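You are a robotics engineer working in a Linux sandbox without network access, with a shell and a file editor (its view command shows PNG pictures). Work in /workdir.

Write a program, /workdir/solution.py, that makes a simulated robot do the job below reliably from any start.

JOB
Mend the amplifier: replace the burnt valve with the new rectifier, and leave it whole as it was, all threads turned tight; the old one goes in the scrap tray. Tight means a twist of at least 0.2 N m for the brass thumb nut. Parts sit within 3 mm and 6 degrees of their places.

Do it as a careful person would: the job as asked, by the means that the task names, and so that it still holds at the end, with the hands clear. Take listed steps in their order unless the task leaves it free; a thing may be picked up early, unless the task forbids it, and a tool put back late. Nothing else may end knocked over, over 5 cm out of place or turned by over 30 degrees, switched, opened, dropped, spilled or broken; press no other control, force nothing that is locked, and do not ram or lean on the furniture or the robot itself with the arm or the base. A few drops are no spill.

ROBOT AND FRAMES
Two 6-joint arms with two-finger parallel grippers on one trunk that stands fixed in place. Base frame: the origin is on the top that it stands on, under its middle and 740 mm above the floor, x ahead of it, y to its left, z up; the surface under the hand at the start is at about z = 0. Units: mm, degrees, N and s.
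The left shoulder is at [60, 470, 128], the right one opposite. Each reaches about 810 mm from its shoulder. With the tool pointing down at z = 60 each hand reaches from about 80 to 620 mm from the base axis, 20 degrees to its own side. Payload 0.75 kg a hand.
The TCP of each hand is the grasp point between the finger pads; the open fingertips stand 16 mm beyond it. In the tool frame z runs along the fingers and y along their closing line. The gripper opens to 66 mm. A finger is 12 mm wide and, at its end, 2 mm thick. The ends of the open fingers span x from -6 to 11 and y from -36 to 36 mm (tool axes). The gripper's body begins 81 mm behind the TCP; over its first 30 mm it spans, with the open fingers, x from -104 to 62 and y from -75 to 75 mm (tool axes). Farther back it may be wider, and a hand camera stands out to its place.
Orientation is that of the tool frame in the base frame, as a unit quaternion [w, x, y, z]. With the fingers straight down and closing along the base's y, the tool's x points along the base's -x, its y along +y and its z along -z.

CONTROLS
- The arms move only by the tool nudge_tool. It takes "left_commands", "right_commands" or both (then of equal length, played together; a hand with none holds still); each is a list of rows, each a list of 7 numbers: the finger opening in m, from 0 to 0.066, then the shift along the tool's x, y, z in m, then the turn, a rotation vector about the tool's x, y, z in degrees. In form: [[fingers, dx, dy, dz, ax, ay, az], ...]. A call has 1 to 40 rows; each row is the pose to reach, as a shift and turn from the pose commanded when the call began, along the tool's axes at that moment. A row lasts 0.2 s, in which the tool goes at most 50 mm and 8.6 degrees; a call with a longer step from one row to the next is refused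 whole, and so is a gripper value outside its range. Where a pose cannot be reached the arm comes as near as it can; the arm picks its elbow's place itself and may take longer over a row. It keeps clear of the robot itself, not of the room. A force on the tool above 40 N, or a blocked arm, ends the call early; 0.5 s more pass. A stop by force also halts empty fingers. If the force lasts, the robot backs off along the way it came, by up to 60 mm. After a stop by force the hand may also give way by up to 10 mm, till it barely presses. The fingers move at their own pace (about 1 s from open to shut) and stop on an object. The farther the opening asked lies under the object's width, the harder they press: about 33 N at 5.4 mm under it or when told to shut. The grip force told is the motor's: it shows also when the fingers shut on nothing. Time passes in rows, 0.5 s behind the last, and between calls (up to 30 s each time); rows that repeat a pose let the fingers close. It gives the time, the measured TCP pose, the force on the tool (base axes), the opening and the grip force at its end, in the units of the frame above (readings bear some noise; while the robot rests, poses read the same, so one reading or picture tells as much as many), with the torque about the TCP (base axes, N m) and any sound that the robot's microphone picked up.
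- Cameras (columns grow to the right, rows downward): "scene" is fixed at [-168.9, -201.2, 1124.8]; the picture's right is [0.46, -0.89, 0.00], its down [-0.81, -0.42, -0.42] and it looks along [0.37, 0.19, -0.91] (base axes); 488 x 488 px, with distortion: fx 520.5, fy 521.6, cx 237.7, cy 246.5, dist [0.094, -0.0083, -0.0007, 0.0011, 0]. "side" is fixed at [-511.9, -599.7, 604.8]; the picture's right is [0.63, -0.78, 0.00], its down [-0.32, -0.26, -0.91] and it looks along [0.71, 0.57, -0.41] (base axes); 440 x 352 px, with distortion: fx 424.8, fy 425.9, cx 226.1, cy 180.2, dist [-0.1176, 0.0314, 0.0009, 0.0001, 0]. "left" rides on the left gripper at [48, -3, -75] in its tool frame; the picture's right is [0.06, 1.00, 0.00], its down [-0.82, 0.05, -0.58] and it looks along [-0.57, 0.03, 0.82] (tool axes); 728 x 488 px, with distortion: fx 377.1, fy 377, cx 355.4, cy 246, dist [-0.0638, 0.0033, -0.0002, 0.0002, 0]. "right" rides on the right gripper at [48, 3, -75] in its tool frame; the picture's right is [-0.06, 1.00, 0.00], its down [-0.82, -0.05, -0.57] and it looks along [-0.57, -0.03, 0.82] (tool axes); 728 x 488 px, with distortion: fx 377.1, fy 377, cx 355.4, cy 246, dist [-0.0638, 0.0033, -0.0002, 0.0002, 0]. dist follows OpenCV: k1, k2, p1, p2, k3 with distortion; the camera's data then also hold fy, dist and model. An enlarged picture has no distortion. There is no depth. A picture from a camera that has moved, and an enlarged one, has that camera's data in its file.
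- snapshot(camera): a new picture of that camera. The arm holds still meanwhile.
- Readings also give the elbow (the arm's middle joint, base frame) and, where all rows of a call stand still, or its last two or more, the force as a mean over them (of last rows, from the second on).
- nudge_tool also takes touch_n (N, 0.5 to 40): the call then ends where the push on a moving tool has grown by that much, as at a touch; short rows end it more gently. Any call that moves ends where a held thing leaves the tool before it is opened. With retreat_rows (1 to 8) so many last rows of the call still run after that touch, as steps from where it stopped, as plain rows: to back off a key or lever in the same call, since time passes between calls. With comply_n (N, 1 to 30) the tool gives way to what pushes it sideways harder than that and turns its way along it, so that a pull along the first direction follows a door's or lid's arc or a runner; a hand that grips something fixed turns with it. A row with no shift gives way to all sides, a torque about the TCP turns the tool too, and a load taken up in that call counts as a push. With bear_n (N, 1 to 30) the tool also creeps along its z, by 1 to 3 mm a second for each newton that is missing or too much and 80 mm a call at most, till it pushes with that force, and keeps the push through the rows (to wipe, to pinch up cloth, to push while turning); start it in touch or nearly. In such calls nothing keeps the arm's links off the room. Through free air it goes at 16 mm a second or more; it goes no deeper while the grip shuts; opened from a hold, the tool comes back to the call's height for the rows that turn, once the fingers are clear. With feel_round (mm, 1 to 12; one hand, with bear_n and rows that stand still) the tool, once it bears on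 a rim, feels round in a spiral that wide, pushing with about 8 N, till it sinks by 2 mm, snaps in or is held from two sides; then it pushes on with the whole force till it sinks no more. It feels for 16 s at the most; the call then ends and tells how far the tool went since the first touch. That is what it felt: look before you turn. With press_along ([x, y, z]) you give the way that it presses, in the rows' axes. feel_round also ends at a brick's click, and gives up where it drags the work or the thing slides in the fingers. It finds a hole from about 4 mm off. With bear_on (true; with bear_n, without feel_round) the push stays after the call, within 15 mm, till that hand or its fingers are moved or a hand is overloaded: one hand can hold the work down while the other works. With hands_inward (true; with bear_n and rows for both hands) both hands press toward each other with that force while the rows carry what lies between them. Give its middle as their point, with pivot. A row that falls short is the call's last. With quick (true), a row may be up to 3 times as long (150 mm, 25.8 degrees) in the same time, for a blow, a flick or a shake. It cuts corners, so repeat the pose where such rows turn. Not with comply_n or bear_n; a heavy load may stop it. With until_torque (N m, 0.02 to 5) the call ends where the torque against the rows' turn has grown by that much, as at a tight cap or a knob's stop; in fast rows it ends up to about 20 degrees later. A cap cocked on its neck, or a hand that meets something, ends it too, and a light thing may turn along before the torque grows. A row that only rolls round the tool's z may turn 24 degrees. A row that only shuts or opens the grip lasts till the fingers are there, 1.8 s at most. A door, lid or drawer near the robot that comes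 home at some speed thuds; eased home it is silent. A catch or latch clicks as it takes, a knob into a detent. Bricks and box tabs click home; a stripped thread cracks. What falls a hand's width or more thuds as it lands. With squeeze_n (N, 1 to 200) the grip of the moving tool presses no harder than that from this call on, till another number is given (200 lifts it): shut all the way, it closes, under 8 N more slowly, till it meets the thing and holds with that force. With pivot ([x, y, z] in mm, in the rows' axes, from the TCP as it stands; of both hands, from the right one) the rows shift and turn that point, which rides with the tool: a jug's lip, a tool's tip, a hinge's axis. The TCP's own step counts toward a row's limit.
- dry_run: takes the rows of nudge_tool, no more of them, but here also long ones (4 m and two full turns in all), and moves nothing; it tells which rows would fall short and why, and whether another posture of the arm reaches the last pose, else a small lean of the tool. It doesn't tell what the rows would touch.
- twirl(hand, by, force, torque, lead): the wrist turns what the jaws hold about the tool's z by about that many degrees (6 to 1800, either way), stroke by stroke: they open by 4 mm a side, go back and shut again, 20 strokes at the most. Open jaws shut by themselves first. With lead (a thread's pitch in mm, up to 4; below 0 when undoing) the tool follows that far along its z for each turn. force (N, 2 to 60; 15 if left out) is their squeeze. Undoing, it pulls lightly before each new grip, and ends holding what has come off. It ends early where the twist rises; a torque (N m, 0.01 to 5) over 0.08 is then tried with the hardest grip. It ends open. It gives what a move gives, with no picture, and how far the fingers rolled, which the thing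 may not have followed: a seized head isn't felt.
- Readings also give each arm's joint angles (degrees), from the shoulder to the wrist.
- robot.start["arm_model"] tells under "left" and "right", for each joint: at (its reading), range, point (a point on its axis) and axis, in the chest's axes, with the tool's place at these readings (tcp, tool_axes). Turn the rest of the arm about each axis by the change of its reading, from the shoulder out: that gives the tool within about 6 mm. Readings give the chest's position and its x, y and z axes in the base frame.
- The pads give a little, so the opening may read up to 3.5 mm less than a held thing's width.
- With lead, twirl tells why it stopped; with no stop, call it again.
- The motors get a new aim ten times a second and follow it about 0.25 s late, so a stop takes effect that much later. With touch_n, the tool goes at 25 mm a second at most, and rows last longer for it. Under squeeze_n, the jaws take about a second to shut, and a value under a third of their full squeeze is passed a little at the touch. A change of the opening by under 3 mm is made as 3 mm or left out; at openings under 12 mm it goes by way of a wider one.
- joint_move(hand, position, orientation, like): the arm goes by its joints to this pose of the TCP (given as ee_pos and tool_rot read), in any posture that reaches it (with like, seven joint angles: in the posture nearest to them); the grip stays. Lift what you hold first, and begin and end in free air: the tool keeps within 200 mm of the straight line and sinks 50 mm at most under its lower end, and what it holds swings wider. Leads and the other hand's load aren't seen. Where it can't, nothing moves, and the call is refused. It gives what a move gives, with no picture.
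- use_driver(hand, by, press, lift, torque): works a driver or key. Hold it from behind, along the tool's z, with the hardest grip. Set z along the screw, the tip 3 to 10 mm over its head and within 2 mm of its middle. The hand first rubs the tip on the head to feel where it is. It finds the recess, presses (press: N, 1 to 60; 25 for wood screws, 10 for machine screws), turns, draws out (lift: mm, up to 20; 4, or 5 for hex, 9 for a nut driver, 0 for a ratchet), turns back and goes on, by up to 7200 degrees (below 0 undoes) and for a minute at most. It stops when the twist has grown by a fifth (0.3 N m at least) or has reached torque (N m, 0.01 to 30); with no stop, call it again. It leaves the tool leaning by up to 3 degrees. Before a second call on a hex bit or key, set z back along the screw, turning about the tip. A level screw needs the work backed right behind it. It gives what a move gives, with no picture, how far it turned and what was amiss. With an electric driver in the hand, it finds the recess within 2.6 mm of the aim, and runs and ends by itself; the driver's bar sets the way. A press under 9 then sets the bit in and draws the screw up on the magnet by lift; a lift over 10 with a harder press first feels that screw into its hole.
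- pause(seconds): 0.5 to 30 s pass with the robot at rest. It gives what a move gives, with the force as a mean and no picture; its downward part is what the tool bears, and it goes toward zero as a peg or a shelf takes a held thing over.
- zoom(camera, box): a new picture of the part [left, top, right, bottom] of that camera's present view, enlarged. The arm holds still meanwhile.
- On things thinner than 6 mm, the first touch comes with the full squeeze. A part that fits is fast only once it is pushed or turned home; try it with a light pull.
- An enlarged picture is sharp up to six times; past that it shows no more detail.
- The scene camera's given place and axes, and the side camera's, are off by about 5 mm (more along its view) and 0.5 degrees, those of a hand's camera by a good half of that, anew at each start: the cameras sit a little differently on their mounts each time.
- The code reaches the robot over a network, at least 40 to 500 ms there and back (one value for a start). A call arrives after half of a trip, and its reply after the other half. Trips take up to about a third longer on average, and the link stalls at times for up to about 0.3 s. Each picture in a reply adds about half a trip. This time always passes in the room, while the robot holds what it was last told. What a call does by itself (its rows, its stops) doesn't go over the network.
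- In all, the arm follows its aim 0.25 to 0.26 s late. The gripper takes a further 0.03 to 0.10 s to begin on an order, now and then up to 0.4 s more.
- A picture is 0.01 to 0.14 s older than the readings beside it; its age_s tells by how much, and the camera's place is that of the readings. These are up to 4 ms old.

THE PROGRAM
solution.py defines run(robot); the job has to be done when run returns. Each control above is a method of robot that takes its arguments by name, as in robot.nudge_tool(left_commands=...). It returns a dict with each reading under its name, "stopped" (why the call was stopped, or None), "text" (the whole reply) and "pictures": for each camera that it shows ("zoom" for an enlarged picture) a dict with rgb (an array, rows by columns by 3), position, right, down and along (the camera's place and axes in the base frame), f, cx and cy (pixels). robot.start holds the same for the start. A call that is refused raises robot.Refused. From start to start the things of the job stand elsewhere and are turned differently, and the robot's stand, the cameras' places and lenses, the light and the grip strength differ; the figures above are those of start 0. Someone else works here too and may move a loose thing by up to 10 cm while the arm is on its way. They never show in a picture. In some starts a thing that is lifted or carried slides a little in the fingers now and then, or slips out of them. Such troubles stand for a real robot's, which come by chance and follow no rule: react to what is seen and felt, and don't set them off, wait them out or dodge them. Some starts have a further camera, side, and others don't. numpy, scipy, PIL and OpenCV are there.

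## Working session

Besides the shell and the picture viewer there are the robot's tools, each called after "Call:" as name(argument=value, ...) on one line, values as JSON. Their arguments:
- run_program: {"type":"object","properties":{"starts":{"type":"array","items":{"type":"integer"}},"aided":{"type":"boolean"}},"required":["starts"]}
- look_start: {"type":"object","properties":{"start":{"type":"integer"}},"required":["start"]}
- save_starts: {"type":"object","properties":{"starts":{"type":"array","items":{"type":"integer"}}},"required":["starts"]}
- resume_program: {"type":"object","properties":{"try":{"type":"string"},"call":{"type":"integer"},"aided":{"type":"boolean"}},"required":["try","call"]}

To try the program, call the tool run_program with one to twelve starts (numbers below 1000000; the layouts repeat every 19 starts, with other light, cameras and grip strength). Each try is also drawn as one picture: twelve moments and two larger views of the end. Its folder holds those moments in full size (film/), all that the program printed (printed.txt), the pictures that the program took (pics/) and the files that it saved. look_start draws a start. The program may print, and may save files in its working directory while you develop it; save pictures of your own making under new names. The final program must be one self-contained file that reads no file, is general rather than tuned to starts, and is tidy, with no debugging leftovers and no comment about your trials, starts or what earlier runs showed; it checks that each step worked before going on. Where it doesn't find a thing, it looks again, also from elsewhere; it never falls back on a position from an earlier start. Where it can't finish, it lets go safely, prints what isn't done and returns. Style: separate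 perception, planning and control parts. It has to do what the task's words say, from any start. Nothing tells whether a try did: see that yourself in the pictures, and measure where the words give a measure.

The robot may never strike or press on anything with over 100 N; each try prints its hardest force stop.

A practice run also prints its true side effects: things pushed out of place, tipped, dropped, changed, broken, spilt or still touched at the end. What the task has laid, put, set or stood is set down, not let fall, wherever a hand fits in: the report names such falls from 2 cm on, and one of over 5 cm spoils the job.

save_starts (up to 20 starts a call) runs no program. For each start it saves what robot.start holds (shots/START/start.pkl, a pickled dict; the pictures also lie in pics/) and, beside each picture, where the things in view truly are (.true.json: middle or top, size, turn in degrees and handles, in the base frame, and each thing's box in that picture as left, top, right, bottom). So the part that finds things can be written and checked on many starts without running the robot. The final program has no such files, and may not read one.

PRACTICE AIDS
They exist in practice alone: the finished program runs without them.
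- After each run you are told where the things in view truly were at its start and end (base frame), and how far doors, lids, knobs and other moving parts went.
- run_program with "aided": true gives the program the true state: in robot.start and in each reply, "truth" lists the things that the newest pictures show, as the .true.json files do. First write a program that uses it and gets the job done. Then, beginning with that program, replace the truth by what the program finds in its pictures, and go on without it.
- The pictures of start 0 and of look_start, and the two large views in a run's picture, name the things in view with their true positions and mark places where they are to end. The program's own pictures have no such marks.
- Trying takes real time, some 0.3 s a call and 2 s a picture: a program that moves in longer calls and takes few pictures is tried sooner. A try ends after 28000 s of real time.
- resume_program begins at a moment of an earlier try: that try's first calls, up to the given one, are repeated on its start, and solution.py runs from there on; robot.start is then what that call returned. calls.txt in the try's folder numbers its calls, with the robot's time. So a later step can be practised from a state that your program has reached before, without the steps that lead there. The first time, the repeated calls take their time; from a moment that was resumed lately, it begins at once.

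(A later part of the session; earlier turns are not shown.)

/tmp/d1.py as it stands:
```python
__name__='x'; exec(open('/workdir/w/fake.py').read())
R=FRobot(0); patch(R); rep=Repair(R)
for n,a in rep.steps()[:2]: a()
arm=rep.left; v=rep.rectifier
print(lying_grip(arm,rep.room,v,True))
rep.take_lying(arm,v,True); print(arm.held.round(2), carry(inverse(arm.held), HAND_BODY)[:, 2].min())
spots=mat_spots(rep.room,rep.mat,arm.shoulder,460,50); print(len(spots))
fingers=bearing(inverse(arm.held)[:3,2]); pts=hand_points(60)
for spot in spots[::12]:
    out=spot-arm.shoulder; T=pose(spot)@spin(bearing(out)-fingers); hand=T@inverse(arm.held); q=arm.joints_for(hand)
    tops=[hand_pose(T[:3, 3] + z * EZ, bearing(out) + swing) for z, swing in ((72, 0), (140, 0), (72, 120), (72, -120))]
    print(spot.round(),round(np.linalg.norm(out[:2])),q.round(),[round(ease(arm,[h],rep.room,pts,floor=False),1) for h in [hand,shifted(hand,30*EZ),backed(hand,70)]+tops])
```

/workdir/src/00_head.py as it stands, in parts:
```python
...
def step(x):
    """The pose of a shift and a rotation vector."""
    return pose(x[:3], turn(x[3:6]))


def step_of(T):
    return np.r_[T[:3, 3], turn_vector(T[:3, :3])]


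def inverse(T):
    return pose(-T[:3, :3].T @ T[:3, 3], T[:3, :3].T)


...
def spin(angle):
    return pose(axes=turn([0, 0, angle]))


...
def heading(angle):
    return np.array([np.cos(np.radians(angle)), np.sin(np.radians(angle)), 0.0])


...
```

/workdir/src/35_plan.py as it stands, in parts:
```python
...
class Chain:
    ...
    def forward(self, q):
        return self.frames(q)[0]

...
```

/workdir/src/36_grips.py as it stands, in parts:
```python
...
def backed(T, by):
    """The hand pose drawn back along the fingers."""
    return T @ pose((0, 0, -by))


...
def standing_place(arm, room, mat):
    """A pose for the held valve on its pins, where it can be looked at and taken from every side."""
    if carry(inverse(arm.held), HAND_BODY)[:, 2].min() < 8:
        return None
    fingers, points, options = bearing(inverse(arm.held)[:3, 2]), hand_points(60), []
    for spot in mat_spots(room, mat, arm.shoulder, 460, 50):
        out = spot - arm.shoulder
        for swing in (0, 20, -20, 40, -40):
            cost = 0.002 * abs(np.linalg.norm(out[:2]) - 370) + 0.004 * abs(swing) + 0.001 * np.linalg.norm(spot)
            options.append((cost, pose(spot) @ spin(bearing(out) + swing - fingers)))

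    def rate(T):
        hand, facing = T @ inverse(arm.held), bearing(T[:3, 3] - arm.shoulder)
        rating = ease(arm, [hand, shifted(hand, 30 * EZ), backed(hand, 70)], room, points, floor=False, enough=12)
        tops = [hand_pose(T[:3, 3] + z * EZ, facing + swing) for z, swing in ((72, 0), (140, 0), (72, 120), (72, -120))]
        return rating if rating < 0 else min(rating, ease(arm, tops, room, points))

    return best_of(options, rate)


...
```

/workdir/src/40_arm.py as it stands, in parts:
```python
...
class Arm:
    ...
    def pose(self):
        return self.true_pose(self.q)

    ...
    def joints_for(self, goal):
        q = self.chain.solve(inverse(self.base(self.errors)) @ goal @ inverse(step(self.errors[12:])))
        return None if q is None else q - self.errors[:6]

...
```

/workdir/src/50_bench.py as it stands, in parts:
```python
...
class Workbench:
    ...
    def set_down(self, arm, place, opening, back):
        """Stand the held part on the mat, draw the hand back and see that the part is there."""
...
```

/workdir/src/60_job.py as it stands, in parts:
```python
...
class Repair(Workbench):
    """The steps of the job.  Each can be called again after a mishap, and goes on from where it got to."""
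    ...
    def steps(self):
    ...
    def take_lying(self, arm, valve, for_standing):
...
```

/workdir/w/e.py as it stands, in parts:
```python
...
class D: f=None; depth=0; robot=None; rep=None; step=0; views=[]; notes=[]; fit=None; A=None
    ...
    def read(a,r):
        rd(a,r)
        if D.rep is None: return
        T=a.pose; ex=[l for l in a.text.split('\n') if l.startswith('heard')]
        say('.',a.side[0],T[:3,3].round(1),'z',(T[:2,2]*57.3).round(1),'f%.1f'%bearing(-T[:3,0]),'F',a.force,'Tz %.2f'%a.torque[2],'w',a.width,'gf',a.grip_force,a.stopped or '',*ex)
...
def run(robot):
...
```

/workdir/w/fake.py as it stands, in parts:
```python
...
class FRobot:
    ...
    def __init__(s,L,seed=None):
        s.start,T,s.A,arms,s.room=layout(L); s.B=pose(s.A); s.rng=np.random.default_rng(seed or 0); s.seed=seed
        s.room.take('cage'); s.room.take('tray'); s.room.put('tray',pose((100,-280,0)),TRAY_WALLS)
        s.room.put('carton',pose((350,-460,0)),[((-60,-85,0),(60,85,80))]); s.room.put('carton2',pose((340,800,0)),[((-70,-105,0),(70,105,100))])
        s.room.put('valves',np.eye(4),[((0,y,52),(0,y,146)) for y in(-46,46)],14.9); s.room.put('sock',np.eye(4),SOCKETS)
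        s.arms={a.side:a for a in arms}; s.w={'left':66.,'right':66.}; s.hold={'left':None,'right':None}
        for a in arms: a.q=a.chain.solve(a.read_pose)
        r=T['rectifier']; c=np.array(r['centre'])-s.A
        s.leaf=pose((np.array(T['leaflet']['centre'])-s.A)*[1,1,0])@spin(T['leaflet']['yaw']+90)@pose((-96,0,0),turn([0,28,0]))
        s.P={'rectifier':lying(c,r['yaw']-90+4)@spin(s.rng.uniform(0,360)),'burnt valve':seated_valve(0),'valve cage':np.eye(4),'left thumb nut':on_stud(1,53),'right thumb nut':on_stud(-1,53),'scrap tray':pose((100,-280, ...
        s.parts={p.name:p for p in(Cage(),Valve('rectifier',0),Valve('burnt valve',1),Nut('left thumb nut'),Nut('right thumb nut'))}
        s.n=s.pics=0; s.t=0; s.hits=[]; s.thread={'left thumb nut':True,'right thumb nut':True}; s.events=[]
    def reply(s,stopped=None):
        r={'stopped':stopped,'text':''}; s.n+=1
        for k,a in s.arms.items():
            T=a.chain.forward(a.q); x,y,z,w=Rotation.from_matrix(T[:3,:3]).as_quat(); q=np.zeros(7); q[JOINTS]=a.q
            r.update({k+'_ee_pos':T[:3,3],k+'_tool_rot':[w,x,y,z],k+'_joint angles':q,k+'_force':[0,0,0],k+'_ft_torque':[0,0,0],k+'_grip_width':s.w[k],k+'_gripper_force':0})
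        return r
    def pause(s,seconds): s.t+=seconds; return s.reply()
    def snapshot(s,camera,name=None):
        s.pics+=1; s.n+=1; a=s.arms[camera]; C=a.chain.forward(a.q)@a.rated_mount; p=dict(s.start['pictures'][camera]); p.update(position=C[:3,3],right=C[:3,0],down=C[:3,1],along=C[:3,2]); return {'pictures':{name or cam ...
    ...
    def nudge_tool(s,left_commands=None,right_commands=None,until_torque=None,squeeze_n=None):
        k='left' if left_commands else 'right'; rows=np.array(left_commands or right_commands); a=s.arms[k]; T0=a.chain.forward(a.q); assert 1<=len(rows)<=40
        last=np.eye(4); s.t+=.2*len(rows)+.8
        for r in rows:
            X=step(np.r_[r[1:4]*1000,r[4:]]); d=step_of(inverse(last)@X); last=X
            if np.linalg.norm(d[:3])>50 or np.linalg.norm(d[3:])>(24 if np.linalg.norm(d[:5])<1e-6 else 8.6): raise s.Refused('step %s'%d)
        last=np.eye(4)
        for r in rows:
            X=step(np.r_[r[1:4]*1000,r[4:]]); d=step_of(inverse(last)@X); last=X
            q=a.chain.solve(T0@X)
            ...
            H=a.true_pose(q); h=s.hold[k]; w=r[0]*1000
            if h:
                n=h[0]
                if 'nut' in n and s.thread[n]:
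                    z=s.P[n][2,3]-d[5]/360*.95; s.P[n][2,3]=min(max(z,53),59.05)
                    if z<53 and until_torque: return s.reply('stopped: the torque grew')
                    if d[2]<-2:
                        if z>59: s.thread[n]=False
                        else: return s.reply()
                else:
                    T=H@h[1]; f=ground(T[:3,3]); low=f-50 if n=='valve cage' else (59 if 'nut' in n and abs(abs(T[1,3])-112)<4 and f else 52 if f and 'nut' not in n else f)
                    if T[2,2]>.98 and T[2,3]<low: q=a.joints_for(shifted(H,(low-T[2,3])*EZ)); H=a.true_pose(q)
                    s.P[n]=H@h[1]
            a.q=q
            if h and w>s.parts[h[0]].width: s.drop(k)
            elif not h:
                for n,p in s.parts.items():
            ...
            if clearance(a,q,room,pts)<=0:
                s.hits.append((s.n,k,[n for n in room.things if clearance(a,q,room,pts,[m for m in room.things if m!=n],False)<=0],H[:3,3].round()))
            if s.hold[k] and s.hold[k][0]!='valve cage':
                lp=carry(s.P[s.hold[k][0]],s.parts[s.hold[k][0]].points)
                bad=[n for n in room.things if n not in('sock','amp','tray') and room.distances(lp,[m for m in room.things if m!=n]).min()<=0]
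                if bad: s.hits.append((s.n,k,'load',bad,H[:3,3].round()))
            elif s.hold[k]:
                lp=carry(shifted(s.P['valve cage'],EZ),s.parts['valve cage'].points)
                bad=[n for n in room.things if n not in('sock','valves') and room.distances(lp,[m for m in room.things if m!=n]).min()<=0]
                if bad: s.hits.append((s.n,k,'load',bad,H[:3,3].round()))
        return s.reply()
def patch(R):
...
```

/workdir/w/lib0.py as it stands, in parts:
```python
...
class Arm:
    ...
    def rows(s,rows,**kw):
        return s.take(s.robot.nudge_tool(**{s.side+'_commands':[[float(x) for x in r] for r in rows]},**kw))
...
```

```bash
cd /workdir && tail -60 runs/016_start0/solution.py | cut -c1-260; grep -n "def solve" -A32 w/src_old/35_plan.py | head -60
```

```text
def give(a,q,F):
    J=a.chain.motion(q)[1][:3]; return np.degrees(np.degrees(J.T@np.array(F,float))/1000/STIFF)
def load6(robot):
    A,amp,arms,C,room,rest=restore(robot)
    for a in arms: a.read(robot.start)
    return A,amp,arms,C,room,rest
def lying(c,d,z=14.5):
    ax=unit(heading(d)-0.03*EZ); x=unit(np.cross(ax,EZ)); return pose(np.r_[c[:2],z]-47*ax,np.c_[x,np.cross(ax,x),ax])
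def load7(robot):
    A,amp,arms,C,room,rest=restore(robot)
    for a in arms:
        a.read(robot.start)
        if not hasattr(a,'rated_mount'):
            a.read(robot.pause(seconds=1)); a.rated_mount=inverse(a.read_pose)@View(a.picture()).pose
    return A,amp,arms,C,room,rest
LOG=[]
def log(tag,a,v,*more):
    LOG.append((tag,a.robot.n,v.pose,a.pose,a.width)+more); pickle.dump(LOG,open('log.pkl','wb')); return v
def fit_held(a,v,model,held,spread,reaches=(20,12,8,5,3,2)):
    H=a.pose; f=fit_edges([v],model,lambda x:H@step(x)@held,spread,reaches); print('   held fit',f.x,'%.2f'%f.support,f.count,np.sqrt(np.diag(f.cov))); return step(f.x)@held
def sight(a,amp):
    e=a.pose; v=a.sight(amp); print('   sight',v is not None,'%.2f'%a.last_fit.support,a.last_fit.count,difference(a.pose,e)); return a.last_view.at(a.pose@a.mount)
def run(robot):
    robot=Spy(robot); A,amp,arms,C,room,rest=load7(robot); L,R=arms; amp.valves={-1,1}
    room.put('nuts',np.eye(4),[((-20,y,0),(-20,y,13)) for y in(-215,330)],13)
    travel(R,rest[1] if not isinstance(rest,dict) else rest[R.side],room)
    a=L; r=robot.truth['rectifier']; V=lying(np.array(r['centre'])-A,r['yaw']-90)
    travel(a,hand_pose([-40,230,170],-70,10),room); sight(a,amp)
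    P={o:hand_points(o) for o in(42,35,60)}
    def rate(g):
        if carry(inverse(V)@g[0],HAND_BODY)[:,2].min()<12: return -1
        return ease(a,[g[0],backed(g[0],35),shifted(g[0],40*EZ)],room,P[g[1]],floor=False,enough=10)
    g=best_of(lying_grips(V,(35,25,45,15)),rate); K=inverse(V)@g[0]
    travel(a,backed(g[0],50),room,opening=66); v=log('above',a,sight(a,amp))
    f=fit_edges([v],valve_model,lambda x:V@step(x),[6,6,6,6,6,.01],(30,20,12,8,5,3,2)); V=V@step(f.x); print('valve',f.support,carry(V,[0,0,47]),V[:3,2]*57.3)
    T=V@K
    a.move(backed(T,25),opening=g[1],pace=12); a.settle(backed(T,25),within=0.8); a.move(T,pace=5); show(a,'at'); print(difference(T,a.pose))
    a.grip(0); show(a,'grip'); G=inverse(a.pose)@V; log('grip',a,a.look())
    a.move(shifted(a.pose,45*EZ),pace=12); v=log('lifted',a,a.look()); G=fit_held(a,v,valve_model,G,[4,1,4,2,8,2]); print(tr(robot,'rectifier'))
    def rate2(U):
        H=U@inverse(G); f=bearing(U[:3,3]-a.shoulder)
        return min(ease(a,[H,shifted(H,30*EZ),backed(H,70)],room,P[60],floor=False,enough=12), ease(a,[hand_pose(U[:3,3]+z*EZ,f+d) for z,d in((72,0),(140,0),(72,120),(72,-120))],room,P[60]))
    U=best_of(upright_places(a,room,G),rate2); print(U)
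    travel(a,shifted(U@inverse(G),25*EZ),room,carry(G,VALVE_POINTS)); show(a,'over'); v=log('over',a,sight(a,amp)); G=fit_held(a,v,valve_model,G,[4,1,4,2,8,2]); print(tr(robot,'rectifier'),carry(a.pose@G,[0,0,47])+A,(a.pose@G)[:3,2]*57.3)
    H=U@inverse(G); a.move(shifted(H,8*EZ),pace=6); a.move(shifted(H,8*EZ)); 
    save('s8',(A,amp,arms,C,room,rest),robot); pickle.dump((G,U),open('gu.pkl','wb')); print(repr(G.tolist()),repr(U.tolist()))
    for z in(6,4,2,0,-2,-4):
        a.move(shifted(H,z*EZ),pace=2); print(z,(a.pose@G)[:3,3],(a.pose@G)[:3,2]*57.3,a.force)
    log('down',a,a.look()); print(tr(robot,'rectifier'))
    a.grip(0,3); show(a,'light'); a.grip(34); show(a,'34'); log('open',a,a.look()); print(tr(robot,'rectifier'))
    a.grip(60,200); a.move(backed(a.pose,70),pace=12); log('back',a,a.look()); print(tr(robot,'rectifier'))
    f0=bearing(U[:3,3]-a.shoulder)
    room.put('rect',U,[((0,0,0),(0,0,94))],15)
    for d in(0,120,-120):
        T=hand_pose(U[:3,3]+125*EZ-45*heading(f0+d),f0+d)
        try: travel(a,T,room,opening=66)
        except Trouble as e: print(e); continue
        log('round',a,sight(a,amp)); log('zoom',a,a.look_closely(carry(U,[0,0,35]),45))
    print(tr(robot,'rectifier'))
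    save('s9',(A,amp,arms,C,room,rest),robot)
40:    def solve(self, goal):
41-        """The joint angles, elbow up, that reach the goal, or None."""
42-        axes, (shoulder, elbow, wrist) = self.axes, self.points[[1, 2, 4]]
43-        local = inverse(self.chest) @ goal
44-        upper, fore = elbow - shoulder, wrist - elbow
45-        reach = carry(local @ inverse(self.tool), wrist) - shoulder
46-        bend = (reach @ reach - upper @ upper - fore @ fore) / (2 * np.linalg.norm(upper) * np.linalg.norm(fore))
47-        if abs(bend) >= 1:
48-            return None
49-        d = np.zeros(6)
50-        d[0] = angle_about(axes[0], wrist - shoulder, reach)
51-        d[2] = np.degrees(np.arccos(bend)) - angle_between(upper, fore)
52-        d[1] = angle_about(axes[1], upper + turn(axes[2] * d[2]) @ fore, turn(-axes[0] * d[0]) @ reach)
53-        rest = (turn(axes[0] * d[0]) @ turn(axes[1] * d[1]) @ turn(axes[2] * d[2])).T @ local[:3, :3]
54-        d[3] = angle_about(axes[3], self.tool[:3, 2], rest[:, 2])
55-        d[4] = angle_between(fore, rest[:, 2]) - angle_between(fore, self.tool[:3, 2])
56-        rest = (turn(axes[3] * d[3]) @ turn(axes[4] * d[4])).T @ rest
57-        d[5] = angle_about(axes[5], self.tool[:3, 0], rest[:, 0])
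58-        T, J = self.motion(self.zero + d)
59-        return wrap(self.zero + d + np.linalg.solve(J.T @ J + 1e-3 * np.eye(6), J.T @ difference(goal, T)))
60-
61-    def room(self, q):
62-        """How many degrees the posture is from a joint's stop, a straight elbow or a straight wrist."""
63-        if q is None:
64-            return -1.0
65-        return min((q - self.limits[:, 0]).min() - 1, (self.limits[:, 1] - q).min() - 1, q[2] - 20, q[4] - 10,
66-                   120 - abs(q[3]))
67-
68-
69-def box_points(box, spacing=20.0):
70-    """Points all over the faces of a box."""
71-    ticks = [np.linspace(a, b, int(np.ceil((b - a) / spacing)) + 1) for a, b in zip(*box)]
72-    points = np.stack(np.meshgrid(*ticks, indexing="ij"), -1).reshape(-1, 3)
```

```bash
cd /workdir && cat >> /tmp/d1.py <<'EOF'
print()
for r in(250,300,350,400):
  for sw in(30,45,60,75,90):
    spot=arm.shoulder*[1,1,0]+r*heading(-90); T=pose(spot)@spin(-90+sw-fingers); hand=T@inverse(arm.held); print(r,sw,[arm.joints_for(h).round().astype(int).tolist() for h in (hand,backed(hand,70))])
EOF
OMP_NUM_THREADS=1 python3 /tmp/d1.py | tail -20
```

```text
250 30 [[129, -18, 164, -84, 50, 137], [154, -31, 161, -60, 71, 126]]
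250 45 [[132, -9, 156, -71, 60, 140], [150, -17, 151, -55, 76, 134]]
250 60 [[131, -2, 147, -60, 68, 143], [145, -7, 141, -49, 81, 139]]
250 75 [[128, 4, 139, -51, 75, 145], [139, 2, 131, -43, 87, 142]]
250 90 [[124, 10, 131, -43, 81, 147], [132, 9, 121, -38, 93, 145]]
300 30 [[118, -9, 156, -93, 44, 138], [137, -24, 156, -70, 58, 122]]
300 45 [[123, -3, 148, -77, 55, 137], [138, -12, 146, -61, 68, 130]]
300 60 [[124, 4, 139, -65, 65, 138], [136, -1, 135, -54, 77, 134]]
300 75 [[122, 10, 130, -55, 74, 140], [132, 7, 123, -47, 85, 137]]
300 90 [[119, 15, 121, -46, 82, 143], [127, 15, 112, -41, 93, 140]]
350 30 [[112, -2, 147, -97, 41, 136], [126, -16, 150, -77, 50, 122]]
350 45 [[117, 4, 139, -80, 52, 134], [130, -5, 139, -66, 63, 127]]
350 60 [[119, 10, 130, -67, 63, 134], [129, 4, 127, -57, 74, 130]]
350 75 [[118, 16, 120, -57, 73, 135], [127, 13, 114, -50, 84, 132]]
350 90 [[116, 22, 111, -48, 83, 138], [123, 21, 102, -44, 94, 135]]
400 30 [[108, 5, 137, -98, 38, 133], [119, -8, 142, -81, 45, 120]]
400 45 [[113, 10, 130, -80, 50, 129], [123, 2, 131, -69, 59, 123]]
400 60 [[115, 16, 120, -67, 62, 129], [124, 11, 118, -59, 72, 125]]
400 75 [[114, 22, 110, -57, 74, 130], [122, 19, 104, -52, 83, 127]]
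400 90 [[113, 28, 99, -49, 85, 132], [119, 28, 90, -46, 95, 129]]
```

```bash
cd /workdir && cat > /tmp/d1.py <<'EOF'
__name__='x'; exec(open('/workdir/w/fake.py').read())
R=FRobot(0); patch(R); rep=Repair(R)
for n,a in rep.steps()[:2]: a()
arm=rep.left; v=rep.rectifier
rep.take_lying(arm,v,True)
P=standing_place(arm,rep.room,rep.mat); print(step_of(P),arm.joints_for(P@inverse(arm.held)))
d=R.drop
def drop(k): print('drop',R.P['rectifier'].round(2),(arm.pose@arm.held).round(2),R.hits); d(k)
R.drop=drop
rep.set_down(arm,P,60,70)
EOF
OMP_NUM_THREADS=1 python3 /tmp/d1.py | tail -20
```

```text
[-105.09  135.12    0.      0.      0.    166.31] [113.61   5.15 137.3  -85.23  47.38 132.07]
drop [[   0.01   -1.     -0.   -105.09]
 [   1.      0.01    0.    135.12]
 [  -0.     -0.      1.      6.  ]
 [   0.      0.      0.      1.  ]] [[  -0.97   -0.24   -0.   -105.09]
 [   0.24   -0.97    0.    135.12]
 [  -0.      0.      1.      6.  ]
 [   0.      0.      0.      1.  ]] []
```

```bash
cd /workdir && python3 - <<'EOF'
p='w/fake.py'; s=open(p).read()
s=s.replace("T0=a.chain.forward(a.q); assert","T0=s.cmd.pop(k,a.chain.forward(a.q)); assert")
s=s.replace("s.n=s.pics=0;","s.cmd={}; s.n=s.pics=0;")
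s=s.replace("                        else: return s.reply()","                        else: s.cmd[k]=T0@step(np.r_[rows[-1,1:4]*1000,rows[-1,4:]]); return s.reply()")
s=s.replace("        return s.reply()\ndef patch","        s.cmd[k]=T0@X\n        return s.reply()\ndef patch")
s=s.replace("if n not in('sock','valves') and room","if n not in('sock','valves','rectifier','burnt valve') and room")
open(p,'w').write(s)
p='src/36_grips.py'; s=open(p).read()
s=s.replace('''        for swing in (0, 20, -20, 40, -40):
            cost = 0.002 * abs(np.linalg.norm(out[:2]) - 370) + 0.004 * abs(swing) + 0.001 * np.linalg.norm(spot)
''','''        for swing in (45, -45, 65, -65):
            cost = 0.002 * abs(np.linalg.norm(out[:2]) - 350) + 0.004 * abs(swing) + 0.001 * np.linalg.norm(spot)
''')
open(p,'w').write(s)
EOF
export OMP_NUM_THREADS=1; (timeout 560 python3 w/fake.py 0 1 2 3 4 5 6 7 8 9 > /tmp/f1.txt 2>&1 &  timeout 560 python3 w/fake.py 14 15 10 11 12 13 16 17 18 > /tmp/f2.txt 2>&1; wait); cat /tmp/f1.txt /tmp/f2.txt | cut -c1-700
```

```text
0 None [np.False_, np.False_, np.False_, np.False_, np.True_] 0:2c/0p/3s/0cpu 1:17c/9p/21s/1cpu 2:45c/5p/156s/5cpu 3:46c/5p/160s/5cpu 4:26c/4p/35s/3cpu [[75.0, 312.0], [-75.0, -187.0], [105.0, -570.0]] 5:29c/5p/46s/2cpu TROUBLE found no grip for the rectifier @take_lying>approach>plan>needed TROUBLE found no grip for the rectifier @take_lying>approach>plan>needed TROUBLE found no grip for the rectifier @take_lying>approach>plan>needed TROUBLE found no grip for the rectifier @take_lying>approach>plan>needed TROUBLE found no grip for the rectifier @take_lying>approach>plan>needed FAILED put the new rectifier in
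1 None [np.False_, np.False_, np.False_, np.False_, np.True_] 0:2c/0p/6s/0cpu 1:17c/9p/23s/2cpu 2:45c/5p/156s/5cpu 3:46c/5p/161s/6cpu 4:26c/4p/36s/6cpu [[-25.0, 212.0], [-50.0, -237.0], [155.0, -565.0]] 5:58c/19p/70s/6cpu TROUBLE found no way to the socket @plug_in>needed TROUBLE found no way to the socket @plug_in>needed TROUBLE found no way to the socket @plug_in>needed TROUBLE found no way to the socket @plug_in>needed TROUBLE found no way to the socket @plug_in>needed FAILED put the new rectifier in
    HIT (271, 'left', ['valves', 'sock']) [  1. -17.  71.]
    HIT (271, 'left', 'load', ['valves']) [  1. -17.  71.]
    HIT (272, 'left', ['valves']) [  1. -17.  81.]
    HIT (272, 'left', 'load', ['valves']) [  1. -17.  81.]
    HIT (275, 'left', ['valves']) [  1. -17. 111.]
    HIT (275, 'left', 'load', ['valves']) [  1. -17. 111.]
    HIT (276, 'left', ['valves']) [  1. -17. 111.]
    HIT (276, 'left', 'load', ['valves']) [  1. -17. 111.]
2 None [np.False_, np.False_, np.False_, np.False_, np.True_] 0:2c/0p/6s/0cpu 1:17c/9p/22s/2cpu 2:45c/5p/157s/7cpu 3:46c/5p/161s/7cpu 4:26c/4p/36s/6cpu [[-175.0, 162.0], [-75.0, -187.0], [155.0, -550.0]] 5:31c/6p/47s/3cpu TROUBLE found no grip for the rectifier @take_lying>approach>plan>needed TROUBLE found no grip for the rectifier @take_lying>approach>plan>needed TROUBLE found no grip for the rectifier @take_lying>approach>plan>needed TROUBLE found no grip for the rectifier @take_lying>approach>plan>needed TROUBLE found no grip for the rectifier @take_lying>approach>plan>needed FAILED put the new rectifier in
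3 None [np.False_, np.False_, np.False_, np.False_, np.True_] 0:2c/0p/6s/0cpu 1:17c/9p/21s/2cpu 2:45c/5p/156s/5cpu 3:46c/5p/160s/6cpu 4:26c/4p/35s/5cpu [[-25.0, 212.0], [-50.0, -212.0], [105.0, -565.0]] 5:30c/5p/48s/3cpu TROUBLE found no way to the socket @plug_in>needed TROUBLE found no way to the socket @plug_in>needed TROUBLE found no way to the socket @plug_in>needed TROUBLE found no way to the socket @plug_in>needed TROUBLE found no way to the socket @plug_in>needed FAILED put the new rectifier in
    HIT (234, 'left', ['valves', 'sock']) [  3. -17.  71.]
    HIT (234, 'left', 'load', ['valves']) [  3. -17.  71.]
    HIT (235, 'left', ['valves']) [  3. -17.  81.]
    HIT (235, 'left', 'load', ['valves']) [  3. -17.  81.]
    HIT (238, 'left', ['valves']) [  3. -17. 111.]
    HIT (238, 'left', 'load', ['valves']) [  3. -17. 111.]
    HIT (239, 'left', ['valves']) [  3. -17. 111.]
    HIT (239, 'left', 'load', ['valves']) [  3. -17. 111.]
4 None [np.False_, np.False_, np.False_, np.False_, np.True_] 0:2c/0p/3s/0cpu 1:17c/9p/22s/2cpu 2:45c/5p/156s/7cpu 3:46c/5p/160s/7cpu 4:26c/4p/36s/7cpu [[-25.0, 212.0], [-75.0, -187.0], [155.0, -570.0]] 5:29c/5p/46s/3cpu TROUBLE found no grip for the rectifier @take_lying>approach>plan>needed TROUBLE found no grip for the rectifier @take_lying>approach>plan>needed TROUBLE found no grip for the rectifier @take_lying>approach>plan>needed TROUBLE found no grip for the rectifier @take_lying>approach>plan>needed TROUBLE found no grip for the rectifier @take_lying>approach>plan>needed FAILED put the new rectifier in
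5 None [np.False_, np.False_, np.False_, np.False_, np.True_] 0:2c/0p/6s/1cpu 1:17c/9p/21s/2cpu 2:45c/5p/156s/7cpu 3:46c/5p/160s/6cpu 4:26c/4p/35s/5cpu [[-25.0, 212.0], [-50.0, -212.0], [105.0, -565.0]] 5:32c/6p/49s/3cpu TROUBLE found no way to the socket @plug_in>needed TROUBLE found no way to the socket @plug_in>needed TROUBLE found no way to the socket @plug_in>needed TROUBLE found no way to the socket @plug_in>needed TROUBLE found no way to the socket @plug_in>needed FAILED put the new rectifier in
    HIT (235, 'left', ['valves', 'sock']) [  3. -17.  71.]
    HIT (235, 'left', 'load', ['valves']) [  3. -17.  71.]
    HIT (236, 'left', ['valves']) [  3. -17.  81.]
    HIT (236, 'left', 'load', ['valves']) [  3. -17.  81.]
    HIT (239, 'left', ['valves']) [  3. -17. 111.]
    HIT (239, 'left', 'load', ['valves']) [  3. -17. 111.]
    HIT (240, 'left', ['valves']) [  3. -17. 111.]
    HIT (240, 'left', 'load', ['valves']) [  3. -17. 111.]
6 None [np.False_, np.False_, np.False_, np.False_, np.True_] 0:2c/0p/6s/0cpu 1:17c/9p/21s/2cpu 2:45c/5p/156s/8cpu 3:46c/5p/160s/9cpu 4:26c/4p/35s/6cpu [[-25.0, 212.0], [-50.0, -212.0], [105.0, -565.0]] 5:32c/6p/49s/4cpu TROUBLE found no way to the socket @plug_in>needed TROUBLE found no way to the socket @plug_in>needed TROUBLE found no way to the socket @plug_in>needed TROUBLE found no way to the socket @plug_in>needed TROUBLE found no way to the socket @plug_in>needed FAILED put the new rectifier in
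    HIT (235, 'left', ['valves', 'sock']) [  3. -17.  71.]
    HIT (235, 'left', 'load', ['valves']) [  3. -17.  71.]
    HIT (236, 'left', ['valves']) [  3. -17.  81.]
    HIT (236, 'left', 'load', ['valves']) [  3. -17.  81.]
    HIT (239, 'left', ['valves']) [  3. -17. 111.]
    HIT (239, 'left', 'load', ['valves']) [  3. -17. 111.]
    HIT (240, 'left', ['valves']) [  3. -17. 111.]
    HIT (240, 'left', 'load', ['valves']) [  3. -17. 111.]
7 None [np.False_, np.False_, np.False_, np.False_, np.True_] 0:2c/0p/6s/0cpu 1:17c/9p/20s/2cpu 2:45c/5p/156s/8cpu 3:46c/5p/161s/7cpu 4:25c/4p/32s/5cpu [[-75.0, 187.0], [-75.0, -187.0], [-155.0, -285.0]] 5:30c/5p/48s/3cpu TROUBLE found no grip for the rectifier @take_lying>approach>plan>needed TROUBLE found no grip for the rectifier @take_lying>approach>plan>needed TROUBLE found no grip for the rectifier @take_lying>approach>plan>needed TROUBLE found no grip for the rectifier @take_lying>approach>plan>needed TROUBLE found no grip for the rectifier @take_lying>approach>plan>needed FAILED put the new rectifier in
    HIT (170, 'left', 'load', ['plate1']) [ -0. 345.  18.]
    HIT (171, 'left', 'load', ['plate1']) [ -0. 345.  28.]
8 None [np.False_, np.False_, np.False_, np.False_, np.True_] 0:2c/0p/6s/0cpu 1:17c/9p/23s/2cpu 2:45c/5p/157s/6cpu 3:47c/5p/164s/8cpu 4:26c/4p/36s/8cpu [[-200.0, 112.0], [-50.0, -237.0], [155.0, -565.0]] 5:58c/19p/70s/6cpu TROUBLE found no way to the socket @plug_in>needed TROUBLE found no way to the socket @plug_in>needed TROUBLE found no way to the socket @plug_in>needed TROUBLE found no way to the socket @plug_in>needed TROUBLE found no way to the socket @plug_in>needed FAILED put the new rectifier in
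    HIT (263, 'left', ['valves', 'sock']) [  1. -17.  71.]
    HIT (263, 'left', 'load', ['valves']) [  1. -17.  71.]
    HIT (264, 'left', ['valves']) [  1. -17.  81.]
    HIT (264, 'left', 'load', ['valves']) [  1. -17.  81.]
    HIT (267, 'left', ['valves']) [  1. -17. 111.]
    HIT (267, 'left', 'load', ['valves']) [  1. -17. 111.]
    HIT (268, 'left', ['valves']) [  1. -17. 111.]
    HIT (268, 'left', 'load', ['valves']) [  1. -17. 111.]
9 None [np.False_, np.False_, np.False_, np.False_, np.True_] 0:2c/0p/6s/0cpu 1:17c/9p/23s/2cpu 2:45c/5p/156s/6cpu 3:46c/5p/161s/7cpu 4:26c/4p/36s/6cpu [[-25.0, 212.0], [-50.0, -237.0], [155.0, -565.0]] 5:58c/19p/70s/6cpu TROUBLE found no way to the socket @plug_in>needed TROUBLE found no way to the socket @plug_in>needed TROUBLE found no way to the socket @plug_in>needed TROUBLE found no way to the socket @plug_in>needed TROUBLE found no way to the socket @plug_in>needed FAILED put the new rectifier in
    HIT (257, 'left', ['valves', 'sock']) [  1. -17.  71.]
    HIT (257, 'left', 'load', ['valves']) [  1. -17.  71.]
    HIT (258, 'left', ['valves']) [  1. -17.  81.]
    HIT (258, 'left', 'load', ['valves']) [  1. -17.  81.]
    HIT (261, 'left', ['valves']) [  1. -17. 111.]
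    HIT (261, 'left', 'load', ['valves']) [  1. -17. 111.]
    HIT (262, 'left', ['valves']) [  1. -17. 111.]
    HIT (262, 'left', 'load', ['valves']) [  1. -17. 111.]
14 None [np.False_, np.False_, np.False_, np.False_, np.True_] 0:2c/0p/4s/0cpu 1:17c/9p/22s/1cpu 2:45c/5p/156s/4cpu 3:46c/5p/161s/5cpu 4:26c/4p/36s/5cpu [[-75.0, 187.0], [-75.0, -187.0], [155.0, -550.0]] 5:58c/18p/78s/5cpu TROUBLE found no grip for the rectifier @take_lying>approach>plan>needed TROUBLE found no grip for the rectifier @take_lying>approach>plan>needed TROUBLE found no grip for the rectifier @take_lying>approach>plan>needed TROUBLE found no grip for the rectifier @take_lying>approach>plan>needed TROUBLE found no grip for the rectifier @take_lying>approach>plan>needed FAILED put the new rectifier in
15 None [np.False_, np.False_, np.False_, np.False_, np.True_] 0:2c/0p/6s/0cpu 1:17c/9p/20s/2cpu 2:45c/5p/156s/6cpu 3:46c/5p/160s/7cpu 4:25c/4p/32s/5cpu [[-125.0, 137.0], [-75.0, -187.0], [-155.0, -285.0]] 5:30c/5p/48s/3cpu TROUBLE found no grip for the rectifier @take_lying>approach>plan>needed TROUBLE found no grip for the rectifier @take_lying>approach>plan>needed TROUBLE found no grip for the rectifier @take_lying>approach>plan>needed TROUBLE found no grip for the rectifier @take_lying>approach>plan>needed TROUBLE found no grip for the rectifier @take_lying>approach>plan>needed FAILED put the new rectifier in
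10 None [np.False_, np.False_, np.False_, np.False_, np.True_] 0:2c/0p/4s/0cpu 1:17c/9p/23s/2cpu 2:45c/5p/157s/6cpu 3:47c/5p/164s/6cpu 4:26c/4p/35s/6cpu [[-200.0, 112.0], [-50.0, -237.0], [155.0, -565.0]] 5:58c/19p/70s/5cpu TROUBLE found no way to the socket @plug_in>needed TROUBLE found no way to the socket @plug_in>needed TROUBLE found no way to the socket @plug_in>needed TROUBLE found no way to the socket @plug_in>needed TROUBLE found no way to the socket @plug_in>needed FAILED put the new rectifier in
    HIT (262, 'left', ['valves', 'sock']) [  1. -17.  71.]
    HIT (262, 'left', 'load', ['valves']) [  1. -17.  71.]
    HIT (263, 'left', ['valves']) [  1. -17.  81.]
    HIT (263, 'left', 'load', ['valves']) [  1. -17.  81.]
    HIT (266, 'left', ['valves']) [  1. -17. 111.]
    HIT (266, 'left', 'load', ['valves']) [  1. -17. 111.]
    HIT (267, 'left', ['valves']) [  1. -17. 111.]
    HIT (267, 'left', 'load', ['valves']) [  1. -17. 111.]
11 None [np.False_, np.False_, np.False_, np.False_, np.True_] 0:2c/0p/4s/0cpu 1:17c/9p/23s/2cpu 2:45c/5p/156s/6cpu 3:46c/5p/161s/7cpu 4:26c/4p/35s/7cpu [[-125.0, 137.0], [-50.0, -237.0], [155.0, -565.0]] 5:58c/19p/70s/5cpu TROUBLE found no way to the socket @plug_in>needed TROUBLE found no way to the socket @plug_in>needed TROUBLE found no way to the socket @plug_in>needed TROUBLE found no way to the socket @plug_in>needed TROUBLE found no way to the socket @plug_in>needed FAILED put the new rectifier in
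    HIT (269, 'left', ['valves', 'sock']) [  1. -17.  71.]
    HIT (269, 'left', 'load', ['valves']) [  1. -17.  71.]
    HIT (270, 'left', ['valves']) [  1. -17.  81.]
    HIT (270, 'left', 'load', ['valves']) [  1. -17.  81.]
    HIT (273, 'left', ['valves']) [  1. -17. 111.]
    HIT (273, 'left', 'load', ['valves']) [  1. -17. 111.]
    HIT (274, 'left', ['valves']) [  1. -17. 111.]
    HIT (274, 'left', 'load', ['valves']) [  1. -17. 111.]
12 None [np.False_, np.False_, np.False_, np.False_, np.True_] 0:2c/0p/6s/0cpu 1:17c/9p/23s/2cpu 2:45c/5p/156s/6cpu 3:46c/5p/161s/6cpu 4:26c/4p/36s/6cpu [[100.0, 312.0], [-50.0, -237.0], [155.0, -565.0]] 5:58c/19p/70s/6cpu TROUBLE found no way to the socket @plug_in>needed TROUBLE found no way to the socket @plug_in>needed TROUBLE found no way to the socket @plug_in>needed TROUBLE found no way to the socket @plug_in>needed TROUBLE found no way to the socket @plug_in>needed FAILED put the new rectifier in
    HIT (261, 'left', ['valves', 'sock']) [  1. -17.  71.]
    HIT (261, 'left', 'load', ['valves']) [  1. -17.  71.]
    HIT (262, 'left', ['valves']) [  1. -17.  81.]
    HIT (262, 'left', 'load', ['valves']) [  1. -17.  81.]
    HIT (265, 'left', ['valves']) [  1. -17. 111.]
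    HIT (265, 'left', 'load', ['valves']) [  1. -17. 111.]
    HIT (266, 'left', ['valves']) [  1. -17. 111.]
    HIT (266, 'left', 'load', ['valves']) [  1. -17. 111.]
13 None [np.False_, np.False_, np.False_, np.False_, np.True_] 0:2c/0p/6s/0cpu 1:17c/9p/23s/2cpu 2:45c/5p/156s/7cpu 3:46c/5p/161s/10cpu 4:26c/4p/36s/9cpu [[-125.0, 137.0], [-50.0, -237.0], [155.0, -565.0]] 5:58c/19p/70s/7cpu TROUBLE found no way to the socket @plug_in>needed TROUBLE found no way to the socket @plug_in>needed TROUBLE found no way to the socket @plug_in>needed TROUBLE found no way to the socket @plug_in>needed TROUBLE found no way to the socket @plug_in>needed FAILED put the new rectifier in
    HIT (264, 'left', ['valves', 'sock']) [  1. -17.  71.]
    HIT (264, 'left', 'load', ['valves']) [  1. -17.  71.]
    HIT (265, 'left', ['valves']) [  1. -17.  81.]
    HIT (265, 'left', 'load', ['valves']) [  1. -17.  81.]
    HIT (268, 'left', ['valves']) [  1. -17. 111.]
    HIT (268, 'left', 'load', ['valves']) [  1. -17. 111.]
    HIT (269, 'left', ['valves']) [  1. -17. 111.]
    HIT (269, 'left', 'load', ['valves']) [  1. -17. 111.]
16 None [np.False_, np.False_, np.False_, np.False_, np.True_] 0:2c/0p/4s/0cpu 1:17c/9p/23s/2cpu 2:45c/5p/156s/7cpu 3:46c/5p/161s/8cpu 4:26c/4p/35s/8cpu [[-25.0, 212.0], [-50.0, -237.0], [155.0, -565.0]] 5:58c/19p/70s/7cpu TROUBLE found no way to the socket @plug_in>needed TROUBLE found no way to the socket @plug_in>needed TROUBLE found no way to the socket @plug_in>needed TROUBLE found no way to the socket @plug_in>needed TROUBLE found no way to the socket @plug_in>needed FAILED put the new rectifier in
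    HIT (261, 'left', ['valves', 'sock']) [  1. -17.  71.]
    HIT (261, 'left', 'load', ['valves']) [  1. -17.  71.]
    HIT (262, 'left', ['valves']) [  1. -17.  81.]
    HIT (262, 'left', 'load', ['valves']) [  1. -17.  81.]
    HIT (265, 'left', ['valves']) [  1. -17. 111.]
    HIT (265, 'left', 'load', ['valves']) [  1. -17. 111.]
    HIT (266, 'left', ['valves']) [  1. -17. 111.]
    HIT (266, 'left', 'load', ['valves']) [  1. -17. 111.]
17 None [np.False_, np.False_, np.False_, np.False_, np.True_] 0:2c/0p/4s/0cpu 1:17c/9p/23s/2cpu 2:45c/5p/156s/6cpu 3:46c/5p/161s/7cpu 4:26c/4p/35s/7cpu [[-25.0, 212.0], [-50.0, -237.0], [155.0, -565.0]] 5:58c/19p/70s/5cpu TROUBLE found no way to the socket @plug_in>needed TROUBLE found no way to the socket @plug_in>needed TROUBLE found no way to the socket @plug_in>needed TROUBLE found no way to the socket @plug_in>needed TROUBLE found no way to the socket @plug_in>needed FAILED put the new rectifier in
    HIT (262, 'left', ['valves', 'sock']) [  1. -17.  71.]
    HIT (262, 'left', 'load', ['valves']) [  1. -17.  71.]
    HIT (263, 'left', ['valves']) [  1. -17.  81.]
    HIT (263, 'left', 'load', ['valves']) [  1. -17.  81.]
    HIT (266, 'left', ['valves']) [  1. -17. 111.]
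    HIT (266, 'left', 'load', ['valves']) [  1. -17. 111.]
    HIT (267, 'left', ['valves']) [  1. -17. 111.]
    HIT (267, 'left', 'load', ['valves']) [  1. -17. 111.]
18 None [np.False_, np.False_, np.False_, np.False_, np.True_] 0:2c/0p/4s/0cpu 1:17c/9p/23s/2cpu 2:45c/5p/157s/7cpu 3:46c/5p/162s/7cpu 4:26c/4p/35s/7cpu [[-175.0, 112.0], [-50.0, -237.0], [155.0, -565.0]] 5:58c/19p/70s/5cpu TROUBLE found no way to the socket @plug_in>needed TROUBLE found no way to the socket @plug_in>needed TROUBLE found no way to the socket @plug_in>needed TROUBLE found no way to the socket @plug_in>needed TROUBLE found no way to the socket @plug_in>needed FAILED put the new rectifier in
    HIT (263, 'left', ['valves', 'sock']) [  1. -17.  71.]
    HIT (263, 'left', 'load', ['valves']) [  1. -17.  71.]
    HIT (264, 'left', ['valves']) [  1. -17.  81.]
    HIT (264, 'left', 'load', ['valves']) [  1. -17.  81.]
    HIT (267, 'left', ['valves']) [  1. -17. 111.]
    HIT (267, 'left', 'load', ['valves']) [  1. -17. 111.]
    HIT (268, 'left', ['valves']) [  1. -17. 111.]
    HIT (268, 'left', 'load', ['valves']) [  1. -17. 111.]
```

```bash
cd /workdir && cat > w/fakelog.py <<'EOF'
import sys
L=int(sys.argv[1]); __name__='x'; exec(open('/workdir/w/fake.py').read()); exec(open('/workdir/w/e.py').read())
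os.makedirs('/tmp/fk%d'%L,exist_ok=True); os.chdir('/tmp/fk%d'%L)
R=FRobot(L); patch(R); keep=lambda t:None
run(R)
EOF
export OMP_NUM_THREADS=1; (python3 w/fakelog.py 3 >/dev/null & python3 w/fakelog.py 0 > /dev/null; wait); awk '/STEP 6/,/RECOVER/' /tmp/fk3/log.txt | grep -v "fits\|pic \|>travel\|>look_at\|sight" | cut -c1-170 | sed -n '/>take_standing/,$p' | head -70; echo; awk '/STEP 6/,/RECOVER/' /tmp/fk0/log.txt | grep "^.\{10\} *[>=]" | grep -v "travel\|settle\|touch" | cut -c1-200 | head -40
```

```text
 204     0 >take_standing  L rectifier
 204     0  >approach  L rectifier  50
 204     0   =socket_grip L  T([ 0.  0. 52.] b0.0 z[0. 0. 1.]) rectifier -> T([ 0.  0. 72.] b120.0 z[ 0. -0. -1.])  
 205     0    . l [-84.9  47.1 153.7] z [ 0.  -0.1] f-84.1 F [0. 0. 0.] Tz 0.00 w 42.0 gf 0.0 
 206     0    . l [-105.1   60.1  122. ] z [0. 0.] f34.3 F [0. 0. 0.] Tz 0.00 w 42.0 gf 0.0 
 207     0   =spot  rectifier pic39 -> True  
 207     0  =approach -> T([-105.1   60.1   72. ] b-145.7 z[ 0.  0. -1.])  
 207     0  >close_in  L T([-105.1   60.1   72. ] b-145.7 z[ 0.  0. -1.]) 42
 207     0   >settle L T([-105.1   60.1  114. ] b-145.7 z[ 0.  0. -1.]) within=0.80
 208     0    . l [-105.1   60.1  114. ] z [-0.  0.] f34.3 F [0. 0. 0.] Tz 0.00 w 42.0 gf 0.0 
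 208     0   =settle -> 0.00  
 209     0   . l [-105.1   60.1   72. ] z [0. 0.] f34.3 F [0. 0. 0.] Tz 0.00 w 42.0 gf 0.0 
 209     0  >settle L T([-105.1   60.1   72. ] b-145.7 z[ 0.  0. -1.]) within=0.50
 209     0  =settle -> 0.00  
 209     0  >grasp  L rectifier gently=True
 210     0   . l [-105.1   60.1   72. ] z [0. 0.] f34.3 F [0. 0. 0.] Tz 0.00 w 26.7 gf 0.0 
 211     0   . l [-105.1   60.1   72. ] z [0. 0.] f34.3 F [0. 0. 0.] Tz 0.00 w 26.7 gf 0.0 
 212     0 . l [-105.1   60.1   97. ] z [-0. -0.] f34.3 F [0. 0. 0.] Tz 0.00 w 26.7 gf 0.0 
 212     0 >plug_in  L
 212     0  =socket_porch L  T([ -0.   0. 124.] b120.0 z[ 0. -0. -1.]) -> T([-55.   0. 154.] b120.0 z[ 0. -0. -1.])  
 213     0   . l [-55.   0. 154.] z [ 0. -0.] f-60.0 F [0. 0. 0.] Tz 0.00 w 26.7 gf 0.0 
 214     0  >check_hold  L pic40
 214     0  =check_hold -> True held T([ 0. -0. 72.] b120.0 z[-0.  0. -1.]) at T([-55.  -0.  82.] b0.0 z[0. 0. 1.]) 
 215     0  . l [ -0.   0. 152.] z [ 0. -0.] f-60.0 F [0. 0. 0.] Tz 0.00 w 26.7 gf 0.0 
 215     0  >settle L T([ -0.   0. 144.] b120.0 z[ 0. -0. -1.]) [ 0. -0. 72.] 0.80
 216     0   . l [ -0.   0. 144.] z [ 0. -0.] f-60.0 F [0. 0. 0.] Tz 0.00 w 26.7 gf 0.0 
 216     0  =settle -> 0.00  
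 217     0  >check_hold  L pic41 ([ 0.  0. 45.],45)
 217     0  =check_hold -> True held T([ 0. -0. 72.] b120.0 z[-0.  0. -1.]) at T([-0. -0. 72.] b0.0 z[0. 0. 1.]) 
 217     0  >settle L T([ -0.   0. 141.] b120.0 z[ 0. -0. -1.]) [ 0. -0. 72.]
 218     0   . l [ -0.   0. 141.] z [ 0. -0.] f-60.0 F [0. 0. 0.] Tz 0.00 w 26.7 gf 0.0 
 218     0  =settle -> 0.00  
 218     0  >touch_down L T([ -0.   0. 124.] b120.0 z[ 0. -0. -1.]) 13 -6 12
 219     0   . l [ -0.   0. 137.] z [ 0. -0.] f-60.0 F [0. 0. 0.] Tz 0.00 w 26.7 gf 0.0 
 220     0   . l [ -0.   0. 135.] z [ 0. -0.] f-60.0 F [0. 0. 0.] Tz 0.00 w 26.7 gf 0.0 
 221     0   . l [ -0.   0. 133.] z [ 0. -0.] f-60.0 F [0. 0. 0.] Tz 0.00 w 26.7 gf 0.0 
 222     0   . l [ -0.   0. 131.] z [0. 0.] f-60.0 F [0. 0. 0.] Tz 0.00 w 26.7 gf 0.0 
 222     0  =touch_down -> 7.00  
 222     0  >strain L T([ -0.   0. 130.] b120.0 z[ 0. -0. -1.]) -9
 223     0   . l [ -0.8   3.1 124. ] z [-0.4  1.4] f-60.0 F [0. 0. 0.] Tz 0.00 w 26.7 gf 0.0 
 223     0  >strain L T([ -0.   0. 124.] b120.0 z[ 0. -0. -1.]) -12
 224     0   . l [ -1.1   4.4 124. ] z [-0.5  1.9] f-60.0 F [0. 0. 0.] Tz 0.00 w 26.7 gf 0.0 
 224     0 >let_go  L 36
 225     0  . l [ -1.1   4.4 124. ] z [-0.5  1.9] f-60.0 F [0. 0. 0.] Tz 0.00 w 26.7 gf 0.0 
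 226     0  . l [ -1.1   4.4 124. ] z [-0.5  1.9] f-60.0 F [0. 0. 0.] Tz 0.00 w 26.7 gf 0.0 
 227     0  . l [ -1.1   4.4 124. ] z [-0.5  1.9] f-60.0 F [0. 0. 0.] Tz 0.00 w 34.7 gf 0.0 
 228     0 . l [ -1.1   4.4 174. ] z [-0.5  1.9] f-60.0 F [0. 0. 0.] Tz 0.00 w 34.7 gf 0.0 
 229     0   . l [ -8.5   5.8 198.3] z [0. 0.] f-20.0 F [0. 0. 0.] Tz 0.00 w 66.0 gf 0.0 
 230     0 =look_at -> pic42  
 230     0 =spot  rectifier pic42 -> True  
 230     0 >rest  R
 230     0 >take_lying  L rectifier True
 230     0  >approach  L rectifier  50
 230     0   =lying_grip L  rectifier True -> (T([  3.4 -16.8  70.9] b107.5 z[-0.2 26.5 -0.9]),42)  
 231     0    . l [  3.5 -40.  115.2] z [-0.2 26.5] f-72.5 F [0. 0. 0.] Tz 0.00 w 42.0 gf 0.0 
 232     0   =spot  rectifier pic43 -> True  
 232     0  =approach -> T([  3.4 -16.8  70.9] b107.5 z[-0.2 26.5 -0.9])  cpu3
 232     0  >close_in  L T([  3.4 -16.8  70.9] b107.5 z[-0.2 26.5 -0.9]) 28
 232     0   >settle L T([  3.5 -29.8  95.7] b107.5 z[-0.2 26.5 -0.9]) within=0.80
 233     0    . l [  3.5 -29.8  95.7] z [-0.2 26.5] f-72.5 F [0. 0. 0.] Tz 0.00 w 42.0 gf 0.0 
 233     0   =settle -> 0.00  
 234     0   . l [  3.4 -16.8  70.9] z [-0.2 26.5] f-72.5 F [0. 0. 0.] Tz 0.00 w 42.0 gf 0.0 
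 234     0  >grasp  L rectifier
 235     0   . l [  3.4 -16.8  70.9] z [-0.2 26.5] f-72.5 F [0. 0. 0.] Tz 0.00 w 26.7 gf 0.0 
 236     0  . l [  3.4 -16.8 110.9] z [-0.2 26.5] f-72.5 F [0. 0. 0.] Tz 0.00 w 26.7 gf 0.0 
 237     0  >check_hold  L pic44
 237     0  =check_hold -> True held T([59.8  0.  35.8] b-87.0 z[-51.9  -0.   -0.4]) at T([-12.8  50.8 105.9] b-165.8 z[ 14.1 -55.5  -0. ]) 
 237     0 >plug_in  L
 237     0  =socket_porch L  T([  0.9  -7.1 121.3] b-83.0 z[-6.3 51.5 -0.4]) -> None  
 237     0  !! TROUBLE found no way to the socket

 165     0 >rest  R
 166     0 >take_lying  L rectifier True
 166     0  >approach  L rectifier  50
 166     0   =lying_grip L  rectifier True -> (T([-93.3 265.7  17.9] b-42.0 z[ 25.5 -22.9  -0.8]),42)  
 169     0   =spot  rectifier pic29 -> True  
 169     0  =approach -> T([-93.3 265.7  17.9] b-42.0 z[ 25.5 -22.9  -0.8])  
 169     0  >close_in  L T([-93.3 265.7  17.9] b-42.0 z[ 25.5 -22.9  -0.8]) 28
 171     0  >grasp  L rectifier
 174     0  >check_hold  L pic30
 174     0  =check_hold -> True held T([54.1  0.  42.8] b-52.0 z[-46.9  -0.   -0.6]) at T([-42.1 219.6  55.9] b50.3 z[-42.6  38.3  -0. ]) 
 174     0 >stand_up  L
 174     0  =standing_place L   -> T([-105.1  160.1    0. ] b171.3 z[0. 0. 1.])  
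 174     0  >set_down  L T([-105.1  160.1    0. ] b171.3 z[0. 0. 1.]) 60 70
 177     0   >check_hold  L pic31
 177     0   =check_hold -> True held T([54.1  0.  42.8] b-52.0 z[-46.9  -0.   -0.6]) at T([-105.1  160.1   28. ] b171.3 z[-0.  0.  1.]) 
 185     0   >let_go  L 60 T([-105.1  160.1    0. ] b171.3 z[0. 0. 1.])
 191     0   =spot  rectifier pic32 -> True  
 191     0 >rest  R
 191     0 >find_stripe  L rectifier
 193     0  =spot  rectifier pic33 -> True  
 194     0  =stripe_bearing pic34 T([-105.1  160.1    0. ] b171.3 z[0. 0. 1.]) -> None  
 196     0  =spot  rectifier pic35 -> True  
 197     0  =stripe_bearing pic36 T([-105.1  160.1    0. ] b171.3 z[0. 0. 1.]) -> None  
 201     0  =spot  rectifier pic37 -> True  
 202     0  =stripe_bearing pic38 T([-105.1  160.1    0. ] b171.3 z[0. 0. 1.]) -> 103.00  
 202     0 >rest  R
 202     0 >take_standing  L rectifier
 202     0  >approach  L rectifier  50
 202     0   =socket_grip L  T([ 0.  0. 52.] b0.0 z[0. 0. 1.]) rectifier -> T([ 0.  0. 72.] b120.0 z[ 0. -0. -1.])  
 205     0   =spot  rectifier pic39 -> True  
 205     0  =approach -> T([-105.1  160.1   72. ] b-145.7 z[ 0.  0. -1.])  
 205     0  >close_in  L T([-105.1  160.1   72. ] b-145.7 z[ 0.  0. -1.]) 42
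 207     0  >grasp  L rectifier gently=True
 210     0 >plug_in  L
 210     0  =socket_porch L  T([ -0.   0. 124.] b120.0 z[ 0. -0. -1.]) -> T([-55.   0. 154.] b120.0 z[ 0. -0. -1.])  
 212     0  >check_hold  L pic40
 212     0  =check_hold -> True held T([ 0.  0. 72.] b120.0 z[-0.  0. -1.]) at T([-55.   0.  82.] b-0.0 z[0. 0. 1.]) 
 215     0  >check_hold  L pic41 ([ 0.  0. 45.],45)
 215     0  =check_hold -> True held T([ 0.  0. 72.] b120.0 z[-0.  0. -1.]) at T([-0.  0. 72.] b-0.0 z[-0. -0.  1.]) 
 220     0  >strain L T([ -0.  -0. 130.] b120.0 z[ 0. -0. -1.]) -9
```

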